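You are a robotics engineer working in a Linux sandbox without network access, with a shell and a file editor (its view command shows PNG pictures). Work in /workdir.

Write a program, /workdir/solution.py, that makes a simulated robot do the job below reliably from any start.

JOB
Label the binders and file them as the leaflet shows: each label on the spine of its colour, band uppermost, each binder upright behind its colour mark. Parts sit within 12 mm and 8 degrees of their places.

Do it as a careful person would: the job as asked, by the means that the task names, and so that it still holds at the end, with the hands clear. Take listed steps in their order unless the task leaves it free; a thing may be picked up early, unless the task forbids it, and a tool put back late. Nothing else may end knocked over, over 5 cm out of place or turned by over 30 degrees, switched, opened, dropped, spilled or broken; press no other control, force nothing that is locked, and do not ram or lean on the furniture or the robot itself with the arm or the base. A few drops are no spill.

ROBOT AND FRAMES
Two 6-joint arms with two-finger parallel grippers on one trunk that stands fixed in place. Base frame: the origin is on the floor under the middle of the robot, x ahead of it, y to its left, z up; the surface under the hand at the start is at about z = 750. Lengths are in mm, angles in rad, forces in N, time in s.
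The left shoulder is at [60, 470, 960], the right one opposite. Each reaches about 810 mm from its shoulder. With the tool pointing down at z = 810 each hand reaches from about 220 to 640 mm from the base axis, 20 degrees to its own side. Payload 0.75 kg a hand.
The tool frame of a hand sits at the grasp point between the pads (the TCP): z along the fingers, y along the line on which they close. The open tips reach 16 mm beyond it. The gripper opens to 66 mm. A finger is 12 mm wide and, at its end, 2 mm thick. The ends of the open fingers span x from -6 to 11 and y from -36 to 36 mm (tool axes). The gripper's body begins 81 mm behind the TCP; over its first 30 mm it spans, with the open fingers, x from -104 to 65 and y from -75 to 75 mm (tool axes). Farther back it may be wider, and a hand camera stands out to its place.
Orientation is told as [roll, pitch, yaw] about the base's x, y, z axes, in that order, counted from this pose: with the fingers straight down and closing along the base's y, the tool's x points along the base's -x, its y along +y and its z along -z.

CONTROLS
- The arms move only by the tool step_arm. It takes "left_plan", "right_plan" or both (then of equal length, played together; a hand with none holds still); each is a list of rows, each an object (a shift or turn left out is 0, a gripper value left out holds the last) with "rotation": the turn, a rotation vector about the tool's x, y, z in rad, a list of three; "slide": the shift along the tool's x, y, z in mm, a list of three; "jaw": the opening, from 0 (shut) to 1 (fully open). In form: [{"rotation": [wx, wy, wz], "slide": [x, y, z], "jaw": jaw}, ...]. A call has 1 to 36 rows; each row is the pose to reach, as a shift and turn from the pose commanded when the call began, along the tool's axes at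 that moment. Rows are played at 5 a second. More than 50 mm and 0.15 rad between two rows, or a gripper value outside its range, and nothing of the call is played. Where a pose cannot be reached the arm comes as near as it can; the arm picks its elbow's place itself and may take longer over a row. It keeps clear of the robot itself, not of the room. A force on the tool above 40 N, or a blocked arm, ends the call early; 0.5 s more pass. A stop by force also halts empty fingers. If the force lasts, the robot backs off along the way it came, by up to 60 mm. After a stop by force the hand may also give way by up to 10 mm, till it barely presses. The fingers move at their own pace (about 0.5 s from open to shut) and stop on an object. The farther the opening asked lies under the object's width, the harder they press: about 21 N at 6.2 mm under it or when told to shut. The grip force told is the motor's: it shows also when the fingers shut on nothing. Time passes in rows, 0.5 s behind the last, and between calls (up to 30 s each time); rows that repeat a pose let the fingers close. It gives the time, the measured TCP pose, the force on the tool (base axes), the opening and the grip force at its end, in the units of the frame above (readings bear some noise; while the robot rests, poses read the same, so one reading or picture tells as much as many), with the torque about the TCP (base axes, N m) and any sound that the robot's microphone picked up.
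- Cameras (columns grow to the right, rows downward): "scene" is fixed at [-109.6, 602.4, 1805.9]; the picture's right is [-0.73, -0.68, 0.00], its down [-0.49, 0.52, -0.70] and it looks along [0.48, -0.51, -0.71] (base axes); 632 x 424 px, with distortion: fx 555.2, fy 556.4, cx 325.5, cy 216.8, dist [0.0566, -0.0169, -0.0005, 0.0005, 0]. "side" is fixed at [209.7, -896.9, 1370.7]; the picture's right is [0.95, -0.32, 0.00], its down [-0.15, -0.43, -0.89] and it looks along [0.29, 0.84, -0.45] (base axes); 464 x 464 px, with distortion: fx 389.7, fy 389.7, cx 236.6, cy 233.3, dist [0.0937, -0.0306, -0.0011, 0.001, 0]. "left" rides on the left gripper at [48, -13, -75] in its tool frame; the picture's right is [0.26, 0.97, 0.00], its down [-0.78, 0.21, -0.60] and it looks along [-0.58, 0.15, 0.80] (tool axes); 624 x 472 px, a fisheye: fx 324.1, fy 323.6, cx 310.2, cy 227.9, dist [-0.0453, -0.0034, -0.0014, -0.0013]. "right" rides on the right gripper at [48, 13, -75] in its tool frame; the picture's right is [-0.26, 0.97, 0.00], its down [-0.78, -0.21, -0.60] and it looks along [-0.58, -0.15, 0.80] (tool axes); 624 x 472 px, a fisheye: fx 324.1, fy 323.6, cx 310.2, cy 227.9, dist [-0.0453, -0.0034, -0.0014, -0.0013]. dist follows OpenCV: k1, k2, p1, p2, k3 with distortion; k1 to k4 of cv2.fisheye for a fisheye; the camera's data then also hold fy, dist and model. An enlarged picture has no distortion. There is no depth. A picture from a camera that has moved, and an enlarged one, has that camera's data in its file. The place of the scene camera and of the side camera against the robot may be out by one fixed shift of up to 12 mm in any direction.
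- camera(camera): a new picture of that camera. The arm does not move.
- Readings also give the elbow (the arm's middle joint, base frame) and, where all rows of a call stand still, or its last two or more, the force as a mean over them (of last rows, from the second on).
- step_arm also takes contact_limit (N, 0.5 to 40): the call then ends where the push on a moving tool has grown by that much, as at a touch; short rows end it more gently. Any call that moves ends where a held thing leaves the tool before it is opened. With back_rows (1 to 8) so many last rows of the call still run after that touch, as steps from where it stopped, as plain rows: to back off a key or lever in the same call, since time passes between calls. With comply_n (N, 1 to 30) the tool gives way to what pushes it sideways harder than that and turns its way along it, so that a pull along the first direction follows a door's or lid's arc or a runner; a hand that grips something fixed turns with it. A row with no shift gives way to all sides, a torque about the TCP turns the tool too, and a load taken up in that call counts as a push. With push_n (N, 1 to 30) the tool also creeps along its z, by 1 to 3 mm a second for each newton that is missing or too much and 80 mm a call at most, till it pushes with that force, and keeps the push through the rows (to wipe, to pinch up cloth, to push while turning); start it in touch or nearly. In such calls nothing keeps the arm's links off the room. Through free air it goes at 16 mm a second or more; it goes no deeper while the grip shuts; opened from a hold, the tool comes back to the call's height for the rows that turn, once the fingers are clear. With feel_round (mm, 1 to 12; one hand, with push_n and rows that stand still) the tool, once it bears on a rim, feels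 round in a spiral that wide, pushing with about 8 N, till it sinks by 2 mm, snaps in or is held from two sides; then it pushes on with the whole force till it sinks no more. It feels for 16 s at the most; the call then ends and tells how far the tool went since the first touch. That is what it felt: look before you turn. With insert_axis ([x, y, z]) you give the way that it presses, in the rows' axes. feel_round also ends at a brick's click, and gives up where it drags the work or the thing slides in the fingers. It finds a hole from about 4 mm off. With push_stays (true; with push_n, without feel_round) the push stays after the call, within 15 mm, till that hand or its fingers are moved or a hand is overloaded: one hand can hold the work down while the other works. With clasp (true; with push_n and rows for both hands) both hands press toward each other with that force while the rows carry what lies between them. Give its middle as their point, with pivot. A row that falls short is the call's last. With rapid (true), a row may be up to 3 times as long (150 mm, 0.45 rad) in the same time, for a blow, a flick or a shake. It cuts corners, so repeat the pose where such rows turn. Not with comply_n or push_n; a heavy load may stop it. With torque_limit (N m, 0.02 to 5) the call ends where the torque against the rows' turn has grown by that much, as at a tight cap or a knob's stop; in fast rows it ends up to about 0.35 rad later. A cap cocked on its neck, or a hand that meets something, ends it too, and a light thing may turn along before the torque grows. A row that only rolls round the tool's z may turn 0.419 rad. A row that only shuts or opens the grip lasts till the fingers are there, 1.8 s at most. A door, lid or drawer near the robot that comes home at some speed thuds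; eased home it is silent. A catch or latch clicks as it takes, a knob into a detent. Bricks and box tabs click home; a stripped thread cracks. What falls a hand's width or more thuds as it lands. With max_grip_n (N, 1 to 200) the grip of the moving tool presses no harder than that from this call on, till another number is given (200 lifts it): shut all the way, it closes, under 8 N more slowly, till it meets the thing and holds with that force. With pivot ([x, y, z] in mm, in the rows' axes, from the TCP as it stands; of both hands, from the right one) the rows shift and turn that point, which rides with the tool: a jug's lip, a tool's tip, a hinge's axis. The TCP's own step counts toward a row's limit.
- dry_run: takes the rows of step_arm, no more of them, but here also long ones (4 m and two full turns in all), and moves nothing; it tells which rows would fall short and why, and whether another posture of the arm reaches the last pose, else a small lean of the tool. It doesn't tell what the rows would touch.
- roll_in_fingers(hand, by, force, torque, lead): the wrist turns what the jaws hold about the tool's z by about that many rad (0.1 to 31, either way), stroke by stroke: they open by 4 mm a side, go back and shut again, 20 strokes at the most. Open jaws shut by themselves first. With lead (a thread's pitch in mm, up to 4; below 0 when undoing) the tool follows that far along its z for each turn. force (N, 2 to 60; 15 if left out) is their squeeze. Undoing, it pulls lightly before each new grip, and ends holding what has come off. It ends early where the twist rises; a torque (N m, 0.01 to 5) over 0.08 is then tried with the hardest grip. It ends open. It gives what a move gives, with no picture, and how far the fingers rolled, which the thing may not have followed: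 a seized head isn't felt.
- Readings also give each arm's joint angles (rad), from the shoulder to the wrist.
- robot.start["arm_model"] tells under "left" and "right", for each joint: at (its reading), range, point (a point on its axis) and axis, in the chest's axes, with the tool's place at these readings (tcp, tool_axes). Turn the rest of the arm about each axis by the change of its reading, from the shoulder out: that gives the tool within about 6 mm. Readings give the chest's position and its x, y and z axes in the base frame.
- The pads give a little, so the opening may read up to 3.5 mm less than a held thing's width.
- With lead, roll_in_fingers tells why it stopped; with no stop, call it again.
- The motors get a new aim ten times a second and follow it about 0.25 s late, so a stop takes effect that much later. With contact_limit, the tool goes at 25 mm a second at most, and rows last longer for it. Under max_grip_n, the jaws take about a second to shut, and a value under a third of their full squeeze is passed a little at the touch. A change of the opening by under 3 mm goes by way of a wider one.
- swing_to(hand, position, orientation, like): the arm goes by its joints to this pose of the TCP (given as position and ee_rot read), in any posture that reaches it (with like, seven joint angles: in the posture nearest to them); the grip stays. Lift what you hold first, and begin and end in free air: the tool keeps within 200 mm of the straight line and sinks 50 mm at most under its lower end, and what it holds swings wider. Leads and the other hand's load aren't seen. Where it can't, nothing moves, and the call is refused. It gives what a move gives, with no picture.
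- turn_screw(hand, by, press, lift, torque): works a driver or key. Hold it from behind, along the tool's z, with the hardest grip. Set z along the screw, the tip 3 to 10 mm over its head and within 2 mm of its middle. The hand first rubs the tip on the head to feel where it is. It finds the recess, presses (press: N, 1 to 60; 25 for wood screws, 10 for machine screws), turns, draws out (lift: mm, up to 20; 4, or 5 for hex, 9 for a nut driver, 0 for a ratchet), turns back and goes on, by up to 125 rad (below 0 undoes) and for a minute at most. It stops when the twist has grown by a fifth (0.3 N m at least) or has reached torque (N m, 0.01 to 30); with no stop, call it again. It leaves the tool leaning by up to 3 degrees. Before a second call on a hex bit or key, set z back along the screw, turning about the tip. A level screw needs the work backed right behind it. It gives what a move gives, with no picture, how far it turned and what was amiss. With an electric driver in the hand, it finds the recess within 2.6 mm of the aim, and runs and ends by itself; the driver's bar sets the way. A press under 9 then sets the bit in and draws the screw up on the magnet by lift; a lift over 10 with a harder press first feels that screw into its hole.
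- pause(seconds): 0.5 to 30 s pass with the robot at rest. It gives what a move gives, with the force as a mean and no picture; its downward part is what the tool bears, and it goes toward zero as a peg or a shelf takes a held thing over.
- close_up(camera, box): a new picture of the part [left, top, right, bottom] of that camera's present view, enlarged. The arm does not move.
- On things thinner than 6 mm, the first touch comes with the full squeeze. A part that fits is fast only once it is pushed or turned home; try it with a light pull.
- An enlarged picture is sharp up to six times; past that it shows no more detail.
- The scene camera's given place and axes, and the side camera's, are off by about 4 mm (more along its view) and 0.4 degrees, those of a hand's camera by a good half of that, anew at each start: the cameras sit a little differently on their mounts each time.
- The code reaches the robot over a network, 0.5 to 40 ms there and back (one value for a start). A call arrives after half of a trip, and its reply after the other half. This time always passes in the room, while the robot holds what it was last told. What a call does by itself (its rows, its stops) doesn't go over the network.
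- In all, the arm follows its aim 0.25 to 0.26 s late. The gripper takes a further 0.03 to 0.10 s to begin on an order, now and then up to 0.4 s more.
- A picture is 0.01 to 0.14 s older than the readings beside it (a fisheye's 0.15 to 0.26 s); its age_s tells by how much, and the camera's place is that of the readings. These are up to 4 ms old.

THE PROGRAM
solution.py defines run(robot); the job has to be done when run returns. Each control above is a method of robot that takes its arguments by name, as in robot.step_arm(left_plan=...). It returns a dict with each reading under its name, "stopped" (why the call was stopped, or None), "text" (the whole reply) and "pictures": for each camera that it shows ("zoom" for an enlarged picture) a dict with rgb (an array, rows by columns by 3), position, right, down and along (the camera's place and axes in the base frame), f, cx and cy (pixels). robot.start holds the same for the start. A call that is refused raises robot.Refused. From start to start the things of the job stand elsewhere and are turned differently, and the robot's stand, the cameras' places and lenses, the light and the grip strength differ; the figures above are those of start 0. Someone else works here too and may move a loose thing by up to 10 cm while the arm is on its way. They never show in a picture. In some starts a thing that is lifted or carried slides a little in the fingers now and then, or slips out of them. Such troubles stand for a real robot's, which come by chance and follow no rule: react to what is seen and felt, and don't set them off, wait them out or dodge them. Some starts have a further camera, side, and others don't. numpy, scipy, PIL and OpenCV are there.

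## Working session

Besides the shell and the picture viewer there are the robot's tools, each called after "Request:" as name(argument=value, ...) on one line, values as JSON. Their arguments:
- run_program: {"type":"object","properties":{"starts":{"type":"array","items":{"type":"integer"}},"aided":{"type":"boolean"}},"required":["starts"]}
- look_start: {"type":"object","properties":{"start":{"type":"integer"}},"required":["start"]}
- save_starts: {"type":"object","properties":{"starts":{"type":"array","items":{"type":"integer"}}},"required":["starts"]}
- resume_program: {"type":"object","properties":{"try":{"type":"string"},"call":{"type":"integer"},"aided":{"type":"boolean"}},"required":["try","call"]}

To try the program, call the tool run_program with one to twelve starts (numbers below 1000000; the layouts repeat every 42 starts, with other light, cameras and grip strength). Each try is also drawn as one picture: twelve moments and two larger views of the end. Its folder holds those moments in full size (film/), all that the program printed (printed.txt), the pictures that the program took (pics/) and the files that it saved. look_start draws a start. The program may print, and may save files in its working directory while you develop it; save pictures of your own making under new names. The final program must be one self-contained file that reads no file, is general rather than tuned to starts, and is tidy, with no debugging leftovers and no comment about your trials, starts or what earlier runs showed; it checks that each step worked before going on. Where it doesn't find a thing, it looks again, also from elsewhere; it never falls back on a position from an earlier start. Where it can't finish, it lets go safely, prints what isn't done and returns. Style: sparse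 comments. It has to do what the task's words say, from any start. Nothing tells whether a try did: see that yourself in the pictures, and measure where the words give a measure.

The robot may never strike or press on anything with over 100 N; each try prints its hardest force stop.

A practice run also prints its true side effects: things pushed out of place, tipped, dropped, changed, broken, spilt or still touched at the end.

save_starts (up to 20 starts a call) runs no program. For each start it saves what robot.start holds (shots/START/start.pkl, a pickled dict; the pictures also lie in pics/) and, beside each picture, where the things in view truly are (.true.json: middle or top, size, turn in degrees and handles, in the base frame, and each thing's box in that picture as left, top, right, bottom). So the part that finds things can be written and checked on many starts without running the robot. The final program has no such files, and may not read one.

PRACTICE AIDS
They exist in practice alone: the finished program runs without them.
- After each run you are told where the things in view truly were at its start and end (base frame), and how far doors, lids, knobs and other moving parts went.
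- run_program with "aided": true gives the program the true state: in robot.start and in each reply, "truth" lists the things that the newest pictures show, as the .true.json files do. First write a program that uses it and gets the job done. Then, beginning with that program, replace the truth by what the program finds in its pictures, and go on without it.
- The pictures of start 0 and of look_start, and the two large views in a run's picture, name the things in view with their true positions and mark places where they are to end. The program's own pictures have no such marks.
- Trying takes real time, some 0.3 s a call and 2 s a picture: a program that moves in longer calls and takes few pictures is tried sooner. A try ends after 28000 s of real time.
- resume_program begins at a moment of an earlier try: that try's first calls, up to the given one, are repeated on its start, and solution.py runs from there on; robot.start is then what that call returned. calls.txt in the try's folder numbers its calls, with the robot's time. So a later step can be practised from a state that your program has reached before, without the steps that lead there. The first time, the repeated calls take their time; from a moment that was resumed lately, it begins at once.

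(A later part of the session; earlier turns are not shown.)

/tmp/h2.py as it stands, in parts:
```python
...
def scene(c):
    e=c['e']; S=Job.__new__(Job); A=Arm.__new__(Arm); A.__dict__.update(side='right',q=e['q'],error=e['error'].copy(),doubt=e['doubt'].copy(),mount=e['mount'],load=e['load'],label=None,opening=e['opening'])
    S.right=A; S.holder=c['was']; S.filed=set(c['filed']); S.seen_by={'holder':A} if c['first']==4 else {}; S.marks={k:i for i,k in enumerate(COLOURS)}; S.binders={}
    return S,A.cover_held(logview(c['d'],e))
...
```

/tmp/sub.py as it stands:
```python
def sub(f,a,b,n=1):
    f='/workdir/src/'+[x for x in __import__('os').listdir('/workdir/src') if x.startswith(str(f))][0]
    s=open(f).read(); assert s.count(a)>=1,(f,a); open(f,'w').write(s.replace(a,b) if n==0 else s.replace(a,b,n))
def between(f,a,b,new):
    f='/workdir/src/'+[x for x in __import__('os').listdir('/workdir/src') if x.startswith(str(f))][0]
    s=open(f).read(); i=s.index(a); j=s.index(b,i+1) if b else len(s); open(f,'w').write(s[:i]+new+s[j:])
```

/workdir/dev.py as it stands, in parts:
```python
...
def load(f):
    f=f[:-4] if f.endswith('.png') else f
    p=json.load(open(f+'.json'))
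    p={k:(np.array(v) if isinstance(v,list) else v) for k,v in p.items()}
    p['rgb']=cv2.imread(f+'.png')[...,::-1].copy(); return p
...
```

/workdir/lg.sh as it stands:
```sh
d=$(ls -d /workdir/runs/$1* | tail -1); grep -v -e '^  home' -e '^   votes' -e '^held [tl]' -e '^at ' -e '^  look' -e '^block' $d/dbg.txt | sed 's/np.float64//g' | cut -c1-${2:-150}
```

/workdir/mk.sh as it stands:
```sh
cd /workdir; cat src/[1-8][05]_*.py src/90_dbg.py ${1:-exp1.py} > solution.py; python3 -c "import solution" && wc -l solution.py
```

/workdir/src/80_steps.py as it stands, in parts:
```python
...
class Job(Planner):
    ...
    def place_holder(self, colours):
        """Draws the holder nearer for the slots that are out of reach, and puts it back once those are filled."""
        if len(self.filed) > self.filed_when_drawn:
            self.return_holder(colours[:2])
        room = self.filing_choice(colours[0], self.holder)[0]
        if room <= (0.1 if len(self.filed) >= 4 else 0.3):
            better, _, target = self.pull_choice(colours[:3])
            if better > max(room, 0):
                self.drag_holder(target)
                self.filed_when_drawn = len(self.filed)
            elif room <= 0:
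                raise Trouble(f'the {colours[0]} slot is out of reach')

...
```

```bash
cd /workdir; sed -n 830,1255p /tmp/final.py
```

```text
    """Whether a binder's top, seen from where it belongs, is there; pictures tell its height least well."""
    return (np.abs(off[:3, 3]) < (12, 12, 16)).all() and norm(rotvec(off)) < np.radians(6)


def binder_box(T, grow=0.0):
    return box(T, np.array([-111, -11, -168]) - grow, np.array([111, 11, 0]) + grow)


def slot_place(colour):
    return pose(np.array([Z, -X, -Y]).T, ((COLOURS.index(colour) - 2.5) * 37, -84, 117))


def holder_edges():
    """What lies behind a divider may be darker or brighter than its top, as the light falls."""
    parts = []
    for k, side, ((y0, z0), (y1, z1)) in product(range(-3, 4), (-1, 1), zip(DIVIDER, DIVIDER[1:])):
        line = (k * 37 + 1.5 * side, y0, z0), (k * 37 + 1.5 * side, y1, z1), side * X
        if k == 3 * side:
            parts.append(edge(*line, BRIGHTER, 4, -side * X))
        else:
            parts += [edge(*line, -BRIGHTER, 8, side * X), edge(*line, 0 * BRIGHTER, 8, -side * X)]
    for y, z in ((-92, 38), (92, 190)):
        out = np.sign(y) * Y
        parts.append(edge((-110, y, z), (110, y, z), out, BRIGHTER, 4, -out))
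        parts.append(edge((-110, y, 0), (110, y, 0), -Z, BRIGHTER, 6, out))
    for side in (-1, 1):
        parts.append(edge((112.5 * side, -90, 0), (112.5 * side, 90, 0), -Z, BRIGHTER, 6, side * X))
    return np.vstack(parts)


def holder_boxes(T):
    return [box(T, (-112.5, y, 0), (112.5, 92, z)) for y, z in ((-92, 48), (-23, 80), (4, 140), (23, 190))]


def holder_cores(T):
    return [box(T, (-110, 42, 2), (110, 90, 180)), box(T, (-110, 20, 2), (110, 90, 115)), box(T, (-110, -90, 2), (110, 90, 33))]


def holder_patches():
    """Its body is dark; just outside its outline, the part of each side that faces away is not."""
    rim = [(x, y, z) for x in (-105, 105) for y, z in DIVIDER[[0, 1, 3, 5, 8, 9]] * (0.92, 0.93)]
    body = rim + [(x, y, z) for x in (-100, -50, 0, 50, 100) for y, z in ((-84, 30), (84, 180), (84, 8), (0, 60))]
    beyond = [(x * 1.2, y, z) for x, y, z in rim] + [(x, y, z) for x in (-100, -50, 0, 50, 100) for y, z in ((-112, 40), (108, 195))]
    beyond += [(x, y, 0) for x in (-130, 130) for y in (-80, 0, 80)] + [(x, y, 0) for x in (-90, 0, 90) for y in (-110, 110)]
    return [(np.array(body, float), 'dark', 1), (np.array(beyond, float), 'dark', -0.75)]


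# ---------------------------------------------------- search in any position

class Silhouette:
    """Rays of one picture in and round the patches of a binder's colour; signs tell how well each has that colour."""

    def __init__(self, view, camera, colour, blockers, alike=()):
        likeness = cv2.GaussianBlur(view.likeness(colour), (0, 0), 2)
        patches = cv2.morphologyEx((likeness * view.clear > 0.5).astype('u1'), cv2.MORPH_OPEN, np.ones((9, 9)))
        near = (cv2.distanceTransform(1 - patches, cv2.DIST_L2, 3) < 45) & (view.clear > 0)
        rows, columns = np.nonzero(near)
        picks = np.random.default_rng(0).permutation(len(rows))[:700]
        rows, columns = rows[picks], columns[picks]
        self.eye, self.ways = camera[:3, 3], view.rays(np.c_[columns, rows]) @ camera[:3, :3].T
        self.depths = free_depth(self.eye, self.ways, blockers)
        self.signs = (2 * likeness[rows, columns] - 1) * np.isinf(free_depth(self.eye, self.ways, alike))
        self.seeds = self.ways[(patches[rows, columns] > 0) & (self.signs > 0) & (self.ways[:, 2] < -0.3)]
        self.weight = near.sum() / max(1, len(rows)) / view.lens['f'] ** 2

    def score(self, middles):
        """The area in which binders with these middles would show their colour and do, less that in which they don't."""
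        R = middles[:, :3, :3].astype('f4')
        start = ((self.eye - middles[:, None, :3, 3]) @ R).astype('f4')
        ways = self.ways.astype('f4') @ R + np.float32(1e-9)
        depth, axis = pierce(start, ways, np.float32([111, 11, 84]))
        coloured = (depth < self.depths) & ((axis == 1) | ((axis == 2) & (ways[..., 2] < 0)))
        return self.weight * (coloured @ self.signs)


def half_height(R):
    return np.abs(R[..., 2, :3]) @ (111, 11, 84)


def search_binder(sights, boxes, keep=8):
    """Likely poses of a binder, however it lies, best first."""
    random, n = np.random.default_rng(0), 5000
    sights = [sight for sight in sights if len(sight.seeds) > 15]
    if not sights:
        return []

    def score(T):
        raised = np.minimum(T[:, 2, 3] - half_height(T) - TABLE, 30)
        sunk = np.maximum(-6 - gaps(apply(T @ inv(MIDDLE), BINDER_BALLS[:, :3]), 8, boxes).min(1), 0)
        shown = sum(np.concatenate([sight.score(part) for part in np.array_split(T, len(T) // 500 + 1)]) for sight in sights)
        return shown - np.abs(shown) * (raised / 600 + sunk / 60)

    tilt = np.choose(random.integers(0, 5, n), [0, np.pi / 2, -np.pi / 2, *random.uniform(-np.pi / 2, np.pi / 2, (2, n))])
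    spin = random.integers(0, 4, n) * np.pi / 2 + random.normal(size=n) * 0.5 * (random.random(n) < 0.25)
    T = np.tile(np.eye(4), (n, 1, 1))
    T[:, :3, :3] = rot(2, random.uniform(-np.pi, np.pi, n)) @ rot(0, tilt) @ rot(1, spin)
    heights = TABLE + half_height(T) + random.uniform(0, 220, n) * (random.random(n) < 0.3)
    for k, sight in enumerate(sights):
        part = slice(k, n, len(sights))
        ways = sight.seeds[random.integers(0, len(sight.seeds), (len(T[part]), 2))].sum(1)
        T[part, :3, 3] = sight.eye + ways * ((heights[part] - sight.eye[2]) / ways[:, 2])[:, None]
    scores = score(T)
    for spread, count in zip(0.72 ** np.arange(11), (60, 40, 30, 20, 20, 14, 14, keep, keep, keep, keep)):
        T = T[np.argsort(-scores)[:count]]
        if count == 20:
            T = np.array([T[k] @ S for k in range(5) for S in HALF_TURNS] + list(T[5:]))
        tries = np.repeat(T[:, None], 40, 1)
        noise = random.normal(size=(len(T), 39, 6)) * (random.random((len(T), 39, 6)) < 0.6) * spread
        tries[:, 1:, :3, :3] = Rotation.from_rotvec(0.25 * noise[..., :3].reshape(-1, 3)).as_matrix().reshape(-1, 39, 3, 3) @ T[:, None, :3, :3]
        tries[:, 1:, :3, 3] += 30 * noise[..., 3:]
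        tries[..., 2, 3] = np.maximum(tries[..., 2, 3], TABLE + half_height(tries))
        scores = score(tries.reshape(-1, 4, 4)).reshape(len(T), -1)
        T, scores = tries[np.arange(len(T)), scores.argmax(1)], scores.max(1)
    return list(T[np.argsort(-scores)] @ inv(MIDDLE))


# ----------------------------------------------------------------- planning

FINGER_BALLS = np.array([(3.5, 2, 11, 5), (2, 6, -2, 9), (0, 11, -18, 14), (-2, 17, -38, 20), (-2, 18, -62, 25)], float)
HAND_BALLS = np.array([(x, y, -93, 17) for x in (-22, 6) for y in (-60, -30, 0, 30, 60)]
                      + [(43, -12, -83, 25), (43, 12, -83, 25), (-60, 0, -122, 28), (-92, 0, -122, 28),
                         (0, 0, -125, 38), (0, 0, -160, 38), (0, 0, -200, 42)], float)
BINDER_BALLS = np.array([(x, 0, z, 12) for x in np.linspace(-103, 103, 8) for z in np.linspace(-160, -8, 6)])
ROOM = [box(np.eye(4), *span) for span in (
    ((-500, -1500, 0), (1500, 1500, TABLE)),
    ((-300, -650, 0), (182, 650, 835)),
    ((0, 410, 0), (125, 530, 1000)), ((0, -530, 0), (125, -410, 1000)),
    ((650, -320, 0), (1500, 900, 1040)), ((780, -320, 0), (1500, 900, 1200)),
    ((380, 560, 0), (1500, 1200, 830)),
    ((640, -1200, 0), (1500, -320, 900)), ((300, -1200, 0), (1500, -640, 900)), ((720, -1200, 0), (1500, -640, 1200)))]
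PLATFORM = box(np.eye(4), (-300, -650, 776), (180, 650, 833))
DESK_ENDS = [ROOM[1], box(np.eye(4), (640, -1500, 0), (1500, 1500, 1500)), box(np.eye(4), (0, -1500, 0), (1500, -640, 1500))]


def balls(arm, q, opening, load=None, fingers=True):
    """Balls that cover the forearm, the hand and the binder that it holds."""
    elbow, T = chain(arm.side, q)[0], arm.fk(q)
    wrist = T[:, :3, 3] - HAND * T[:, :3, 2]
    local = [HAND_BALLS]
    if fingers:
        local += [(FINGER_BALLS + (0, opening / 2, 0, 0)) * (1, s, 1, 1) for s in (1, -1)]
    if load is not None:
        local.append(np.c_[apply(load, BINDER_BALLS[:, :3]), BINDER_BALLS[:, 3]])
    local = np.vstack(local)
    forearm = elbow[:, None] + (wrist - elbow)[:, None] * np.linspace(0.3, 0.85, 4)[:, None]
    return np.concatenate([apply(T, local[:, :3]), forearm], 1), np.r_[local[:, 3], [40] * 4]


def gaps(centres, radii, boxes):
    out = []
    for T, half in boxes:
        beyond = np.abs((centres - T[:3, 3]) @ T[:3, :3]) - half
        out.append((norm(np.maximum(beyond, 0), axis=-1) + np.minimum(beyond.max(-1), 0) - radii).min(-1))
    return np.stack(out, -1)


def comfort(arm, poses, boxes, opening=30, load=None, fingers=True):
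    """Above 0 where the arm can go through the poses; the higher the more room it has, and lower where it failed before."""
    poses, q = np.asarray(poses), arm.ik(poses)
    room = min(slack(q).min() / 0.35, (q[:, 4].min() - 0.25) / 0.3, 2.5 * (q[:, 2].min() - LOWEST[2]) ** 2)
    if room < 0 or (len(q) > 1 and np.abs(np.diff(q, axis=0)).max() > 2.5):
        return min(room, 0) - 0.4
    room = min(room, gaps(*balls(arm, q, opening, load, fingers), boxes).min() / 25, 1.0)
    for T in arm.shunned:
        if ((norm(poses[:, :3, 3] - T[:3, 3], axis=1) < 45) & (norm(rotvec(inv(T) @ poses), axis=1) < 0.1)).any():
            room = min(room, room / 2, 0.35)
    return room


def lever(arm, poses):
    """How far the held binder's middle is out from under the grip."""
    return norm((poses[:, :3, :3] @ apply(arm.load, (0, 0, -84)))[:, :2], axis=1)


def route(arm, goal, boxes, margin=28):
    """Joint angles that lead clear of the boxes to the goal, with a carried binder hanging from the grip."""
    ends = np.array([arm.q, goal])
    end_poses = arm.fk(ends)

    def measures(q):
        room = gaps(*balls(arm, q, arm.opening, arm.load), boxes)
        return room if arm.load is None else np.c_[room, margin + max(45, lever(arm, end_poses).min() + 10) - lever(arm, arm.fk(q))]

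    at_ends = measures(ends)

    def free(q):
        away = norm(arm.fk(q)[:, None, :3, 3] - end_poses[:, :3, 3], axis=2) + 60 * np.abs(q[:, None] - ends).max(2)
        needed = np.minimum(margin, (at_ends - 3 + margin / 190 * np.maximum(away[..., None] - 20, 0)).min(1))
        return (measures(q) >= needed).all(1)

    def shortest(nodes, neighbours, known):
        cost = (np.abs(nodes[:, None] - nodes) * (2.5, 2.2, 1.8, 1, 1.2, 1)).max(2) + 0.05
        linked = cost.argsort(1).argsort(1) <= neighbours
        cost *= linked | linked.T
        for (a, b), passable in known.items():
            cost[a, b] = cost[b, a] = cost[a, b] * passable
        for _ in range(600):
            before, way = dijkstra(cost, indices=0, return_predecessors=True)[1], [1]
            if before[1] < 0:
                return None
            while way[0]:
                way.insert(0, before[way[0]])
            for a, b in zip(way, way[1:]):
                if (a, b) not in known:
                    known[a, b] = free(np.linspace(nodes[a], nodes[b], int(np.abs(nodes[b] - nodes[a]).max() / 0.04) + 2)).all()
                    cost[a, b] = cost[b, a] = cost[a, b] * known[a, b]
            if all(known[pair] for pair in zip(way, way[1:])):
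                return nodes[way[1:]]
        return None

    random, known = np.random.default_rng(1), {}
    q = arm.ik([shift(-back, 0, up) @ T for T in end_poses for up in (0, 50, 100, 160) for back in (0, 60, 130) if up or back])
    nodes = np.vstack([ends, q[(slack(q) > 0.1) & free(q)]])
    for scatter in (15, 50, 90, 130, 170, 170):
        way = shortest(nodes, max(16, 40 - len(nodes)), known)
        if way is not None:
            return shortest(np.vstack([ends, way[:-1]]), len(way), {}) if len(way) > 1 else way
        t = np.clip(random.uniform(-0.2, 1.2, (600, 1)), 0, 1)
        T = arm.fk(ends[0] + t * (ends[1] - ends[0]))
        T[:300, :3, :3] = rot(2, random.normal(size=300) * scatter / 70) @ end_poses[(t[:300, 0] > 0.5).astype(int), :3, :3]
        T[:, :3, 3] += (random.normal(size=(600, 3)) * (0.7, 0.7, 0.8) + (-0.2, 0, 0.8)) * (scatter + 35)
        q = arm.ik(T)
        q = q[slack(q) > 0.1]
        nodes = np.vstack([nodes, random.permutation(q[free(q)])[:80]])
    if margin > 10:
        return route(arm, goal, boxes, margin - 9)
    raise NoWay(f'the {arm.side} arm finds no free way')


def viewpoint(arm, points, boxes, distance, avoid, seed, slant):
    """A tool pose from which the open hand's camera sees the points, away from the given places."""
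    random, middle, n = np.random.default_rng(seed), points.mean(0), 1500
    toward = np.c_[random.normal(size=(n, 2)) * (0.4 - 0.3 * norm(slant)), -np.ones(n)] + random.choice([-1, 1], (n, 1)) * slant
    toward /= norm(toward, axis=1)[:, None]
    across = np.cross(toward, rot(2, random.uniform(-np.pi, np.pi, n))[:, 0])
    across /= norm(across, axis=1)[:, None]
    T = np.tile(np.eye(4), (n, 1, 1))
    T[:, :3, :3] = np.stack([np.cross(across, toward), across, toward], -1) @ rot(1, random.uniform(0.15, 0.45, n))
    T[:, :3, 3] = middle - toward * distance * random.uniform(0.9, 1.15, (n, 1)) - T[:, :3, :3] @ arm.mount[:3, 3]
    q = arm.ik(T)
    usable = (slack(q) > 0.15) & (q[:, 4] > 0.4) & (gaps(*balls(arm, q, 66), boxes).min(1) > 30)
    T, q = T[usable], q[usable]
    if not len(T):
        raise Trouble(f'the {arm.side} hand finds no place to look from')
    view = arm.blank_view(arm.widest or arm.opening)
    shown = sample(view.clear, view.project(apply(inv(T @ arm.mount), points))).mean(1)
    score = shown - 0.08 * np.abs(q - arm.q).max(1)
    for k, tool in enumerate(T):
        score[k] -= hidden(apply(tool, arm.mount[:3, 3]), points[::4], boxes[len(ROOM):]).mean()
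    for place in avoid:
        score += np.minimum(norm(T[:, :2, 3] - place[:2, 3], axis=1), 0.7 * distance) / distance
    return T[np.argmax(score)]


def viewpoint_with_load(arm, near, edges, blockers, boxes, avoid, seed):
    """A tool pose close to near from which many of the edges show past the held binder."""
    random, n = np.random.default_rng(seed), 2500
    spread = np.linspace(0, 1.3, n)[:, None] * (random.normal(size=(n, 6)) + (0, 0, 0, -0.6, 0, 0.5))
    T = np.tile(near, (n, 1, 1))
    T[:, :3, :3] = Rotation.from_rotvec(spread[:, :3] * (0.2, 0.2, 0)).as_matrix() @ rot(2, spread[:, 2] * 1.2) @ near[:3, :3]
    T[:, :3, 3] += spread[:, 3:] * (120, 120, 60)
    q = arm.ik(T)
    usable = (slack(q) > 0.1) & (q[:, 4] > 0.3) & (lever(arm, T) < max(40, lever(arm, near[None])[0]))
    usable[usable] = gaps(*balls(arm, q[usable], arm.opening, arm.load), boxes).min(1) > 25
    T, q = np.concatenate([near[None], T[usable][:400]]), np.vstack([arm.ik(near), q[usable][:400]])
    view = arm.blank_view(arm.opening)
    counts = np.array([(view.shows(inv(camera), edges) & ~hidden(camera[:3, 3], edges[:, :3], blockers)).sum()
                       for camera in T @ arm.mount])
    to_near, from_here = ((np.abs(q - end) * (1.5, 1, 0.7, 1, 1, 0.6)).max(1) for end in (q[0], arm.q))
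    score = np.minimum(counts / 65, 1) - 0.45 * to_near - 0.25 * from_here
    for place in avoid:
        score += np.minimum(norm(T[:, :3, 3] - place[:3, 3], axis=1), 120) / 120
    return T[np.argmax(score)]


TIP = shift(-3.7, 0, -15.3)


def lifted(T, height):
    return shift(z=height) @ T


def backed(T, distance):
    return T @ shift(z=-distance)


def spine_grip(lean):
    return grasp((0, 0, -23), lean) @ TIP


LABEL_GRIPS = [(0.3 * abs(lean - 0.3) + 0.35 * flip, grasp((-19, 0, -4.5), lean, flip) @ TIP)
               for lean in np.radians([2, 8, 15, 22, 30, 37]) for flip in (False, True)]
LOOSE_GRIPS = [(abs(lean), grasp((-8, 0, 0), lean, flip) @ TIP) for lean in (0, 0.15, -0.15, 0.3, -0.3) for flip in (False, True)]


def tipping_sense(binder, rim):
    return 2 - (rim - upper_rim(binder)) % 4


def tipped(binder, rim=TOP):
    """Poses of a standing binder that is tipped about a lower corner to bring this rim up, and then lifted."""
    upper, sense = upper_rim(binder), tipping_sense(binder, rim)
    corner = RIMS[upper] @ shift(-sense * DEPTHS[rim] / 2, 0, -DEPTHS[upper])
    way = [binder @ corner @ pose(rot(1, -sense * angle)) @ inv(corner) for angle in np.radians([12, 24, 36, 48])]
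    return np.array(way + [lifted(way[-1], 35)])


def righted(binder, rim):
    """Poses of a leaning binder that is swung up about its foot until it hangs with this rim uppermost."""
    foot = binder @ RIMS[rim] @ shift(z=-DEPTHS[rim])
    turn, about = Rotation.align_vectors([Z], [foot[:3, 2]])[0].as_rotvec(), shift(*foot[:3, 3])
    return np.array([lifted(about @ pose(Rotation.from_rotvec(turn * share).as_matrix()) @ inv(about) @ binder, 45 * share ** 2)
                     for share in (0.25, 0.5, 0.75, 1)])


LYING_FIRST, LYING_STEPS, LYING_COUNTS = np.array([164, -700, -np.pi]), np.array([14, 28, np.pi / 12]), (38, 51, 24)


def shoved(binder, spots, moves, stiffness):
    """Poses of a lying binder as each of many points on it is moved over the table; stiffness (mm) is how little it turns."""
    T, way = np.tile(binder, (len(spots), 1, 1)), []
    for share in np.arange(6) / 6:
        spot = spots + share * moves
        out = (spot - (T @ MIDDLE)[:, :3, 3]) * (1, 1, 0)
        R = rot(2, np.cross(out, moves / 6)[:, 2] / (stiffness ** 2 + (out * out).sum(1)))
        T = T.copy()
        T[:, :3, 3] -= spot
        T[:, :3] = R @ T[:, :3]
        T[:, :3, 3] += spot + moves / 6
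        way.append(T)
    return np.stack(way, 1)


def random_strokes(binder, n):
    """Fingertip strokes that press on a lying binder's cover or push at its side: start, move and whether they press."""
    random = np.random.default_rng(0)
    presses, rims = random.random(n) < 0.4, (binder @ np.array(RIMS))[random.integers(0, 4, n)]
    along = (norm(rims[:, :3, 3] - (binder @ MIDDLE)[:3, 3], axis=1) < 100) * 27 + 70
    at_side = rims[:, :3, 3] + rims[:, :3, 0] * (along * random.uniform(-1, 1, n))[:, None]
    on_cover = apply(binder @ MIDDLE, random.uniform(-1, 1, (n, 3)) * (90, 0, 64) + 11 * np.sign(binder[2, 1]) * Y)
    spots = np.where(presses[:, None], on_cover, at_side)
    headings = np.arctan2(-rims[:, 1, 2], -rims[:, 0, 2]) + random.uniform(-1, 1, n) * np.where(presses, np.pi, 0.5)
    moves = rot(2, headings)[:, 0] * (1, -1, 0) * random.uniform(15, np.where(presses, 220, 150))[:, None]
    low = spots[:, 2] < apply(binder, BINDER_CORNERS)[:, 2].min() + np.where(presses, 50, 25)
    return spots[low], moves[low], presses[low]


def clasping(binder, end, lean, spin, off, squeeze=0):
    """Pose of the open hand with the end of its lower pad this far off one end of a flat binder, near the spine."""
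    outward = end * binder[:3, 0]
    R = rot(2, np.arctan2(outward[1], outward[0])) @ rot(1, lean) @ rot(2, spin) @ DOWN
    lower = -np.sign(R[2, 1])
    return pose(R, apply(binder, (111 * end, 0, -20)) + outward * off - 3 * Z) @ TIP @ shift(y=(-33 - squeeze) * lower)


def hoisted(binder, T, height):
    """Where a clasping hand is once the binder hangs over its own middle."""
    return shift(*(height - 11) * Z - 64 * binder[:3, 2]) @ T


ENTRIES = ([(-98, 92), (-80, 48)], [(-84, 142), (-60, 87), (-40, 50)], [(-14, 209), (-14, 127), (-14, 52)])
LONG_ENTRIES = [[first, *entry] for first, entry in zip(((-185, 110), (-185, 165), (-14, 236)), ENTRIES)]


def entry_poses(holder, colour, entry):
    return [holder @ shift(0, y, z) @ slot_place(colour) for y, z in entry + [(3, 48), (3, 17), (1, 8), (0, -1)]]


def rim_grips(rim, alongs, leans, depth=lambda lean: 23 * np.cos(lean) + 1):
    """Grips on a rim of a binder that keep the hand's body off it."""
    grips = [RIMS[rim] @ grasp((along, 0, -depth(lean)), lean, flip) @ TIP
             for along in alongs for lean in np.radians(leans) for flip in (False, True)]
    return [G for G in grips if gaps(apply(G, HAND_BALLS[:, :3]), HAND_BALLS[:, 3], [binder_box(np.eye(4))]) > 6]


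FLANKS = np.linspace([(8.2, 5.6, 15.3), (-0.7, 5.6, 15.3)], [(21, 30, -45), (-31, 30, -53)], 40).reshape(-1, 3)


def bulge(G):
    """How far the fingers' flanks stand out from a binder's middle plane, where its neighbour would be."""
    x, _, z = apply(G, FLANKS * (1, 0, 1)).T
    return 11 + FLANKS[(x < 113) & (np.abs(z + 84) < 86), 1].max()


def finger_gap(T, opening, boxes):
    return gaps(apply(T, np.vstack([(FLANKS + (0, opening / 2, 0)) * (1, side, 1) for side in (1, -1)])), 0, boxes).min()


def best_of(options):
    """Of (room, cost, ...) tuples, the cheapest one among those with room enough."""
    return max(options, key=lambda option: min(option[0], 0.7) - option[1])


def chosen(option, purpose, least=-0.15):
    if option[0] < least:
        raise Trouble(f'there is no room to {purpose}')
    return option[2:]


def by_cost(costs, things):
    return ((costs[k], things[k]) for k in np.argsort(costs, kind='stable'))


def first_good(options):
    """As best_of, for options that come cheapest first."""
    best = next(options, (-1, 0))
    for option in options:
        if min(best[0], 0.7) - best[1] >= 0.7 - option[1]:
            break
        best = best_of([best, option])
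    return best


def binder_room(T, boxes):
    return gaps(apply(T, BINDER_BALLS[:, :3]), BINDER_BALLS[:, 3], boxes[1:]).min() / 25


TIPPING_GRIPS = {(rim, sense): rim_grips(rim, [-45 * sense], sense * np.array([20, 35, 50]), lambda lean: 28)
                 for rim in range(4) for sense in (1, -1)}
LIFTING_GRIPS = [rim_grips(rim, [0, -22, 22, -45, 45], range(-60, 61, 15)) for rim in range(4)]
FILING_GRIPS = [G for G in LIFTING_GRIPS[TOP] if bulge(G) < 33]
WALL_GRIPS = {side: [flat(111 * side, 12, 50, np.pi / 2) @ grasp((0, 0, 0), lean, flip) @ TIP
                     for lean in (0.6, 0.8, 1.0) for flip in (False, True)] for side in (1, -1)}


# -------------------------------------------------------------------- scene
```

```bash
cd /workdir; cp -r src src_v57; python3 - <<'E'
exec(open('/tmp/sub.py').read())
sub(80,"if room <= (0.1 if len(self.filed) >= 4 else 0.3):","if room <= (0.1 if len(self.filed) >= 4 else 0.4):")
sub(80,"if better > max(room, 0):","if better > max(room, 0) + 0.1 * (room > 0.3):")
E
bash mk.sh; ls shots | wc -l; python3 - <<'E'
import json,glob
f=sorted(glob.glob('/workdir/shots/*/pics/*scene.true.json'))
print(len(f)); d=json.load(open(f[0]))
print(type(d)); 
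for t in (d if isinstance(d,list) else d.get('things',d)): print(str(t)[:200])
E
```

```text
2557 solution.py
40
40
<class 'dict'>
{'name': 'binder holder', 'centre': [564.0, -371.0, 845.0], 'size': [225.0, 184.0, 190.0], 'yaw': 172.0, 'tilt': 0, 'foot_top_z': [750.0, 940.0], 'box': [336, 94, 448, 218]}
{'name': 'red binder', 'centre': [484.0, 220.0, 842.0], 'size': [22.0, 168.0, 222.0], 'yaw': -89.0, 'tilt': 90, 'foot_top_z': [758.0, 926.0], 'box': [198, 249, 286, 361]}
{'name': 'red spine label', 'centre': [359.0, -21.0, 810.0], 'size': [18.0, 66.0, 0.0], 'yaw': -61.0, 'tilt': 0, 'foot_top_z': [810.0, 811.0], 'box': [348, 274, 377, 286]}
{'name': 'blue binder', 'centre': [482.0, 352.0, 842.0], 'size': [22.0, 168.0, 222.0], 'yaw': -89.0, 'tilt': 90, 'foot_top_z': [758.0, 926.0], 'box': [143, 286, 238, 401]}
{'name': 'blue spine label', 'centre': [412.0, -115.0, 810.0], 'size': [18.0, 66.0, 0.0], 'yaw': -61.0, 'tilt': 0, 'foot_top_z': [810.0, 811.0], 'box': [357, 240, 386, 250]}
{'name': 'yellow binder', 'centre': [484.0, 132.0, 842.0], 'size': [22.0, 168.0, 222.0], 'yaw': -89.0, 'tilt': 90, 'foot_top_z': [758.0, 926.0], 'box': [231, 226, 314, 335]}
{'name': 'yellow spine label', 'centre': [342.0, 11.0, 810.0], 'size': [18.0, 66.0, 0.0], 'yaw': -61.0, 'tilt': 0, 'foot_top_z': [810.0, 811.0], 'box': [343, 286, 375, 298]}
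{'name': 'green binder', 'centre': [483.0, 308.0, 842.0], 'size': [22.0, 168.0, 222.0], 'yaw': -89.0, 'tilt': 90, 'foot_top_z': [758.0, 926.0], 'box': [163, 273, 254, 392]}
{'name': 'green spine label', 'centre': [429.0, -147.0, 810.0], 'size': [18.0, 66.0, 0.0], 'yaw': -61.0, 'tilt': 0, 'foot_top_z': [810.0, 811.0], 'box': [361, 229, 388, 239]}
{'name': 'purple binder', 'centre': [484.0, 176.0, 842.0], 'size': [22.0, 168.0, 222.0], 'yaw': -89.0, 'tilt': 90, 'foot_top_z': [758.0, 926.0], 'box': [215, 237, 300, 348]}
{'name': 'purple spine label', 'centre': [377.0, -52.0, 810.0], 'size': [18.0, 66.0, 0.0], 'yaw': -61.0, 'tilt': 0, 'foot_top_z': [810.0, 811.0], 'box': [351, 262, 380, 273]}
{'name': 'orange binder', 'centre': [483.0, 264.0, 842.0], 'size': [22.0, 168.0, 222.0], 'yaw': -89.0, 'tilt': 90, 'foot_top_z': [758.0, 926.0], 'box': [181, 261, 271, 376]}
{'name': 'orange spine label', 'centre': [394.0, -84.0, 810.0], 'size': [18.0, 66.0, 0.0], 'yaw': -61.0, 'tilt': 0, 'foot_top_z': [810.0, 811.0], 'box': [354, 250, 383, 261]}
{'name': 'thumb cap', 'centre': [450.0, 740.0, 758.0], 'size': [18.0, 18.0, 15.0], 'yaw': -90.0, 'tilt': 0, 'foot_top_z': [750.0, 765.0]}
{'name': 'lower shell', 'centre': [460.0, 554.0, 760.0], 'size': [151.0, 58.0, 20.0], 'yaw': -90.0, 'tilt': 0, 'foot_top_z': [750.0, 770.0], 'box': [130, 412, 156, 426]}
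{'name': 'label block', 'centre': [408.0, -56.0, 780.0], 'size': [230.0, 65.0, 60.0], 'yaw': -61.0, 'tilt': 0, 'foot_top_z': [750.0, 810.0], 'box': [331, 223, 379, 317]}
```

Request:
run_program(starts=[77,78,79,81], aided=true)

```text
start 77: the program ran to its end; ended at 1003 s after 751 calls; force stops 0; side effects: none; picture: runs/060_start77/film.png
truly, at the start (base frame, mm): binder holder middle [458.0, -377.0, 845.0], turned -20.0 degrees; red binder middle [486.0, 265.0, 842.0], turned -74.0 degrees; red spine label middle [550.0, -23.0, 810.0], turned -90.0 degrees; blue binder middle [449.0, 391.0, 842.0], turned -74.0 degrees; blue spine label middle [549.0, -131.0, 810.0], turned -90.0 degrees; yellow binder middle [510.0, 180.0, 842.0], turned -74.0 degrees; yellow spine label middle [550.0, 13.0, 810.0], turned -90.0 degrees; green binder middle [461.0, 349.0, 842.0], turned -74.0 degrees; green spine label middle [549.0, -167.0, 810.0], turned -90.0 degrees; purple binder middle [498.0, 222.0, 842.0], turned -74.0 degrees; purple spine label middle [549.0, -59.0, 810.0], turned -90.0 degrees; orange binder middle [474.0, 307.0, 842.0], turned -74.0 degrees; orange spine label middle [549.0, -95.0, 810.0], turned -90.0 degrees; label block middle [575.0, -77.0, 780.0], turned -90.0 degrees; leaflet middle [686.0, -72.0, 889.0], turned -92.0 degrees; slotted sorter middle [480.0, 286.0, 775.0], turned -74.0 degrees
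truly, at the end (base frame, mm): binder holder middle [457.0, -375.0, 845.0], turned -21.0 degrees; red binder middle [372.0, -337.0, 867.0], turned -21.0 degrees; red spine label middle [337.0, -414.0, 908.0], turned -21.0 degrees; blue binder middle [408.0, -351.0, 867.0], turned -20.0 degrees; blue spine label middle [378.0, -430.0, 906.0], turned -20.0 degrees; yellow binder middle [442.0, -367.0, 867.0], turned -20.0 degrees; yellow spine label middle [413.0, -446.0, 905.0], turned -20.0 degrees; green binder middle [476.0, -378.0, 867.0], turned -19.0 degrees; green spine label middle [448.0, -457.0, 904.0], turned -19.0 degrees; purple binder middle [511.0, -391.0, 867.0], turned -20.0 degrees; purple spine label middle [481.0, -470.0, 904.0], turned -20.0 degrees; orange binder middle [542.0, -403.0, 867.0], turned -20.0 degrees; orange spine label middle [515.0, -482.0, 905.0], turned -20.0 degrees; lower shell middle [460.0, 554.0, 760.0], turned -90.0 degrees
filed 6

start 78: the program ran to its end; ended at 1065 s after 777 calls; force stops 0; side effects: none; picture: runs/060_start78/film.png
truly, at the start (base frame, mm): binder holder middle [523.0, -454.0, 845.0], turned -8.0 degrees; red binder middle [509.0, 179.0, 842.0], turned -82.0 degrees; red spine label middle [510.0, -67.0, 810.0], turned -106.0 degrees; blue binder middle [489.0, 310.0, 842.0], turned -82.0 degrees; blue spine label middle [480.0, -171.0, 810.0], turned -106.0 degrees; yellow binder middle [522.0, 92.0, 842.0], turned -82.0 degrees; yellow spine label middle [520.0, -32.0, 810.0], turned -106.0 degrees; green binder middle [496.0, 266.0, 842.0], turned -82.0 degrees; green spine label middle [470.0, -205.0, 810.0], turned -106.0 degrees; purple binder middle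 [515.0, 135.0, 842.0], turned -82.0 degrees; purple spine label middle [500.0, -101.0, 810.0], turned -106.0 degrees; orange binder middle [502.0, 222.0, 842.0], turned -82.0 degrees; orange spine label middle [490.0, -136.0, 810.0], turned -106.0 degrees; thumb cap middle [450.0, 690.0, 758.0], turned -90.0 degrees; lower shell middle [460.0, 504.0, 760.0], turned -90.0 degrees; label block middle [520.0, -126.0, 780.0], turned -106.0 degrees
truly, at the end (base frame, mm): binder holder middle [504.0, -432.0, 845.0], turned -6.0 degrees; red binder middle [411.0, -418.0, 867.0], turned -5.0 degrees; red spine label middle [402.0, -502.0, 907.0], turned -5.0 degrees; blue binder middle [449.0, -425.0, 867.0], turned -5.0 degrees; blue spine label middle [441.0, -509.0, 903.0], turned -5.0 degrees; yellow binder middle [486.0, -430.0, 867.0], turned -5.0 degrees; yellow spine label middle [479.0, -514.0, 901.0], turned -5.0 degrees; green binder middle [522.0, -434.0, 867.0], turned -6.0 degrees; green spine label middle [513.0, -518.0, 905.0], turned -6.0 degrees; purple binder middle [558.0, -433.0, 867.0], turned -4.0 degrees; purple spine label middle [550.0, -517.0, 905.0], turned -4.0 degrees; orange binder middle [593.0, -436.0, 867.0], turned -5.0 degrees; orange spine label middle [585.0, -520.0, 904.0], turned -5.0 degrees; lower shell middle [460.0, 504.0, 760.0], turned -90.0 degrees
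filed 6 the holder is not back in its place

start 79: the program ran to its end; ended at 1028 s after 794 calls; force stops 0; side effects: none; picture: runs/060_start79/film.png
truly, at the start (base frame, mm): binder holder middle [597.0, -409.0, 845.0], turned 78.0 degrees; red binder middle [501.0, 233.0, 842.0], turned -80.0 degrees; red spine label middle [509.0, 2.0, 810.0], turned -98.0 degrees; blue binder middle [478.0, 363.0, 842.0], turned -80.0 degrees; blue spine label middle [495.0, -105.0, 810.0], turned -98.0 degrees; yellow binder middle [517.0, 146.0, 842.0], turned -80.0 degrees; yellow spine label middle [513.0, 38.0, 810.0], turned -98.0 degrees; green binder middle [486.0, 319.0, 842.0], turned -80.0 degrees; green spine label middle [490.0, -141.0, 810.0], turned -98.0 degrees; purple binder middle [509.0, 190.0, 842.0], turned -80.0 degrees; purple spine label middle [504.0, -34.0, 810.0], turned -98.0 degrees; orange binder middle [494.0, 276.0, 842.0], turned -80.0 degrees; orange spine label middle [499.0, -69.0, 810.0], turned -98.0 degrees; label block middle [527.0, -55.0, 780.0], turned -98.0 degrees; slotted sorter middle [497.0, 254.0, 775.0], turned -80.0 degrees; leaflet middle [706.0, -15.0, 889.0], turned -87.0 degrees
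truly, at the end (base frame, mm): binder holder middle [531.0, -421.0, 845.0], turned 82.0 degrees; red binder middle [521.0, -513.0, 867.0], turned 82.0 degrees; red spine label middle [604.0, -524.0, 905.0], turned 82.0 degrees; blue binder middle [521.0, -473.0, 867.0], turned 83.0 degrees; blue spine label middle [605.0, -484.0, 905.0], turned 83.0 degrees; yellow binder middle [528.0, -439.0, 867.0], turned 82.0 degrees; yellow spine label middle [611.0, -451.0, 904.0], turned 82.0 degrees; green binder middle [538.0, -406.0, 867.0], turned 82.0 degrees; green spine label middle [621.0, -417.0, 905.0], turned 82.0 degrees; purple binder middle [537.0, -364.0, 867.0], turned 83.0 degrees; purple spine label middle [620.0, -375.0, 905.0], turned 83.0 degrees; orange binder middle [545.0, -325.0, 867.0], turned 83.0 degrees; orange spine label middle [629.0, -335.0, 906.0], turned 83.0 degrees; lower shell middle [460.0, 554.0, 760.0], turned -90.0 degrees
filed 6
! 2 127 orange binder slipped out of the fin; 661 red binder slipped out of the finger

start 81: the program ran to its end; ended at 1892 s after 1300 calls; force stops 0; side effects: lb label orange is still touched; picture: runs/060_start81/film.png
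truly, at the start (base frame, mm): binder holder middle [535.0, -400.0, 845.0], turned 78.0 degrees; red binder middle [455.0, 301.0, 842.0], turned -72.0 degrees; red spine label middle [455.0, 22.0, 810.0], turned -127.0 degrees; blue binder middle [415.0, 427.0, 842.0], turned -72.0 degrees; blue spine label middle [390.0, -65.0, 810.0], turned -127.0 degrees; yellow binder middle [481.0, 218.0, 842.0], turned -72.0 degrees; yellow spine label middle [477.0, 50.0, 810.0], turned -127.0 degrees; green binder middle [428.0, 385.0, 842.0], turned -72.0 degrees; green spine label middle [369.0, -93.0, 810.0], turned -127.0 degrees; purple binder middle [468.0, 259.0, 842.0], turned -72.0 degrees; purple spine label middle [434.0, -7.0, 810.0], turned -127.0 degrees; orange binder middle [441.0, 343.0, 842.0], turned -72.0 degrees; orange spine label middle [412.0, -36.0, 810.0], turned -127.0 degrees; label block middle [443.0, -37.0, 780.0], turned -127.0 degrees; slotted sorter middle [448.0, 322.0, 775.0], turned -72.0 degrees; leaflet middle [643.0, -45.0, 889.0], turned -82.0 degrees
truly, at the end (base frame, mm): binder holder middle [535.0, -400.0, 845.0], turned 78.0 degrees; red binder middle [455.0, 301.0, 842.0], turned -72.0 degrees; red spine label middle [455.0, 22.0, 810.0], turned -127.0 degrees; blue binder middle [415.0, 427.0, 842.0], turned -72.0 degrees; blue spine label middle [390.0, -65.0, 810.0], turned -127.0 degrees; yellow binder middle [319.0, -146.0, 834.0], turned -168.0 degrees; yellow spine label middle [325.0, -180.0, 918.0], turned -168.0 degrees; green binder middle [316.0, -20.0, 834.0], turned -168.0 degrees; green spine label middle [373.0, -93.0, 810.0], turned -136.0 degrees; purple binder middle [549.0, -344.0, 867.0], turned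 78.0 degrees; purple spine label middle [632.0, -361.0, 902.0], turned 78.0 degrees; orange binder middle [252.0, -61.0, 834.0], turned 176.0 degrees; orange spine label middle [325.0, -438.0, 1163.0], turned 156.0 degrees; slotted sorter middle [448.0, 322.0, 775.0], turned -72.0 degrees
truly, parts that move: clip box lid turns from 0 (shut) to 150 (open) degrees: -0 at the start, -0 to -0 on the way, -0 at the end
filed 1 the red label is not on its binder the red binder is not filed the blue label is not on its binder the blue binder is not filed the yellow binder is not filed the green label is not on its binder the green binder is not filed the orange label is not on its binder the orange binder is not filed
! 80 84 orange label does not show on its sp; 137 orange label is not to be seen; 190 orange label is not to be seen; 243 orange label is not to be seen; 295 orange label is not to be seen; 347 orange label is not to be seen; 400 orange label is not to be seen
```

```bash
cd /workdir; bash lg.sh 060_start81 170 | head -90
```

```text
mount left [2.  0.4 0.1] 0.69 
mount right [ 2.3  0.3 -0.1] 0.55 
mount right [ 2.1  0.6 -1. ] 0.65 
error right [ 17.    1.1  -0.9 -39.6  -3.5  34.5  -0.6   0.   -0.1] 14.879933697245596 
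holder 21 307 307 0.79 0 | err [3.9 0.9] 0.7 #24
holder 9 256 256 0.69 0 | err [10.6 37.4] 0.7 #24
holder 4 430 430 0.87 0 | err [1.8 0.6] 0.4 #27
holder 10 441 441 0.89 0 | err [-0.7  0.7] 0.3 #27
holder 21 424 424 0.86 0 | err [ 0.5 -0.6] 0.2 #27
holder 9 330 330 0.72 0 | err [ 8.2 37. ] 0.2 #27
error left [-26.4   2.9  -5.5  70.4   6.3  -1.2  -0.2  -0.2  -0.4] 12.947423977981833 
binder red 21 134 0.71 25 66 0 | err [ 1.9 -2.1] -0.9 #37
binder blue 21 117 0.7 28 52 0 | err [ 2.2 -1.7] -1.1 #37
binder yellow 21 150 0.8 32 76 0 | err [ 0.3 -3.3] -1.2 #37
binder green 21 125 0.66 20 62 0 | err [ 0.7 -0.3] -1.2 #37
binder purple 21 159 0.85 31 86 0 | err [ 0.2 -2.2] -1.0 #37
binder orange 21 132 0.7 22 67 0 | err [0.8 0.1] -0.9 #37
===== orange 
station 0.6850745296562522 [250. -60.] -95.0 
binder orange 4 93 0.95 0 24 0 | err [0.1 0.5] -1.0 #40
down l 74.5 [250.5 -59.3 912.6] e [ 0.5 -0.   0.7] 0.5 F [ 1.4 -3.1  6.3] o 21.6 26.0   
binder orange 4 106 0.91 1 20 0 | err [-3.1  1. ] -1.0 #55
   true ('orange spine label', [412.0, -36.0, 810.0], -127.0, 0) ('orange binder', [253.0, -61.0, 834.0], 176.0, 90) 
binder orange 10 41 1.0 0 10 0 | err [-1.   0.9] 0.2 #70
over spine r 104.0 [250.6 -79.1 941.6] e [-0.3 -0.6  0.9] 0.2 F [1.  0.6 3.1] o 16.8 7.5   
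binder orange 4 92 1.0 0 36 0 | err [-0.8  0.8] 0.3 #78
label orange 7 0.12 [-5.9  1.3] -1.0  #78
binder orange 4 96 0.96 0 36 0 | err [-0.8  1. ] 0.3 #81
label orange 26 0.46 [-6.2 -3. ] -0.0  #81
binder orange 4 235 0.95 30 126 0 | err [-1.7 -0.8] 0.3 #84
label orange 29 0.52 [-7.8 -2. ] -0.3  #84
!!!!! the orange label does not show on its spine step>press_label>check_label call 84 
   at l 83.2 [ 331.9  429.8 1170.5]  F [ 5.1 -1.6  3.8] o 44.2 0.1   
   at r 117.5 [ 223.7 -263.8 1007.1]  F [4.1 1.6 1.3] o 65.8 0.0   
loose orange 21 16 0.33 [366.6 -43.7 810.3] | err [119.6 163.3] 41.8 #87
loose orange 21 9 0.17 [ 224.7 -106.3  750. ] | err [-22.3 100.7] 43.4 #87
loose orange 21 17 0.55 [399.6  -7.1 810.3] | err [125.6  20.9] -39.3 #90
loose orange 21 3 0.05 [318.1  45.5 750. ] | err [44.1 73.5] -60.1 #90
loose orange 21 3 0.08 [ 291.  -171.8  750. ] | err [173.  -52.8] -145.0 #93
loose orange 21 24 1.0 [375.1 -55.4 810.3] | err [ 44.1 379.6] -125.1 #97
loose orange 21 0 0.0 [267.8  48.3 750. ] | err [-63.2 483.3] -16.1 #97
loose orange 21 56 1.0 [355.1 -82.8 810.3] | err [ 24.1 352.2] -128.2 #100
loose orange 21 3 0.06 [ 339.6 -180.1  750. ] | err [  8.6 254.9] -70.3 #100
loose orange 21 23 0.49 [ 246.3 -196.9  750. ] | err [-84.7 238.1] -180.0 #103
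loose orange 21 0 0.0 [389.7  -2.2 810.3] | err [ 58.7 432.8] 103.4 #107
loose orange 21 0 0.0 [385.8  51.1 750. ] | err [ 54.8 486.1] 102.9 #107
loose orange 21 16 0.35 [413.8   0.2 810.3] | err [ 82.8 435.2] -101.8 #110
loose orange 21 0 0.0 [389.3  30.2 750. ] | err [ 58.3 465.2] -166.2 #110
loose orange 21 0 0.0 [ 393.4 -141.3  810.3] | err [ 62.4 293.7] -90.0 #113
loose orange 21 0 0.0 [412.8  66.1 750. ] | err [ 81.8 501.1] 142.9 #113
loose orange 21 0 0.0 [ 393.4 -141.3  810.3] | err [ 62.4 293.7] -90.0 #116
loose orange 21 0 0.0 [409.8  50.2 750. ] | err [ 78.8 485.2] 94.0 #116
loose orange 21 56 1.0 [370.3 -94.  810.3] | err [ 47.3 -46. ] 18.6 #119
loose orange 21 6 0.13 [272.8  66.7 750. ] | err [-50.2 114.7] -61.0 #119
loose orange 21 15 0.29 [335.4 -74.1 810.3] | err [ 29.4 -92.1] -157.9 #122
loose orange 21 0 0.0 [242.9  54.5 750. ] | err [-63.1  36.5] 19.2 #122
loose orange 21 41 1.0 [357.1 -84.7 810.3] | err [-13.9  22.3] -151.2 #125
loose orange 21 41 0.89 [366.9 -76.7 750. ] | err [-4.1 30.3] -152.9 #125
loose orange 21 56 1.0 [351.9 -86.  810.3] | err [-13.1 239. ] -136.1 #128
loose orange 21 50 0.89 [358.6 -53.9 750. ] | err [ -6.4 271.1] -135.8 #128
loose orange 21 37 1.0 [377.4 -56.6 810.3] | err [  0.4 197.4] -140.4 #131
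loose orange 21 42 1.0 [388.1 -29.3 750. ] | err [ 11.1 224.7] -141.0 #131
loose orange 21 39 1.0 [375.1 -60.6 810.3] | err [-20.9 354.4] -136.3 #134
loose orange 21 44 1.0 [383.9 -11.4 750. ] | err [-12.1 403.6] -140.4 #134
loose orange 21 56 1.0 [367.7 -95.4 810.3] | err [ 70.7 229.6] 41.8 #137
loose orange 21 0 0.0 [ 321.4 -245.2  750. ] | err [24.4 79.8] -10.0 #137
!!!!! the orange label is not to be seen step>find_label call 137 
   at l 168.3 [ 301.   341.3 1122.6]  F [ 4.4 -2.2  3.7] o 66.0 0.0   
   at r 189.9 [ 301.6 -358.6 1142.9]  F [4.3 0.7 4. ] o 65.8 0.0   
loose orange 21 48 1.0 [378.  -52.5 810.3] | err [130.   53.5] 168.1 #140
loose orange 21 8 0.17 [236.2  21.4 750. ] | err [-11.8 127.4] 57.7 #140
loose orange 21 47 1.0 [387.6 -62.1 810.3] | err [ 99.6 191.9] 36.2 #143
loose orange 21 6 0.11 [ 306.7 -182.7  750. ] | err [18.7 71.3] 90.0 #143
loose orange 21 31 1.0 [370.  -88.4 810.3] | err [120.  -55.4] 160.4 #146
loose orange 21 9 0.16 [282.6  58.7 750. ] | err [32.6 91.7] -7.7 #146
loose orange 21 26 1.0 [374.9 -55.8 810.3] | err [ 42.9 379.2] -124.5 #150
loose orange 21 0 0.0 [267.5  48.9 750. ] | err [-64.5 483.9] -16.6 #150
loose orange 21 56 1.0 [366.9 -92.8 810.3] | err [ 34.9 342.2] 53.3 #153
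loose orange 21 2 0.04 [ 337.2 -181.7  750. ] | err [  5.2 253.3] -69.8 #153
loose orange 21 4 0.09 [ 251.7 -200.8  750. ] | err [-80.3 234.2] -173.3 #156
loose orange 21 56 1.0 [385.3 -62.9 810.3] | err [ 54.3 372.1] 52.8 #159
loose orange 21 0 0.0 [285.4  23.  750. ] | err [-45.6 458. ] 165.7 #159
loose orange 21 56 1.0 [386.  -63.2 810.3] | err [ 55.  371.8] 53.8 #162
loose orange 21 0 0.0 [303.1  28.3 750. ] | err [-27.9 463.3] 173.9 #162
loose orange 21 0 0.0 [342.7 -95.2 810.3] | err [ 11.7 339.8] -149.8 #165
loose orange 21 0 0.0 [265.4  49.3 750. ] | err [-65.6 484.3] 160.2 #165
loose orange 21 11 0.22 [317.5 -77.4 810.3] | err [-13.5 357.6] -103.9 #168
loose orange 21 0 0.0 [310.7  34.1 750. ] | err [-20.3 469.1] 167.5 #168
loose orange 21 56 1.0 [369.7 -93.9 810.3] | err [45.7  9.1] 42.6 #172
loose orange 21 8 0.19 [282.1  63.9 750. ] | err [-41.9 166.9] -32.7 #172
```

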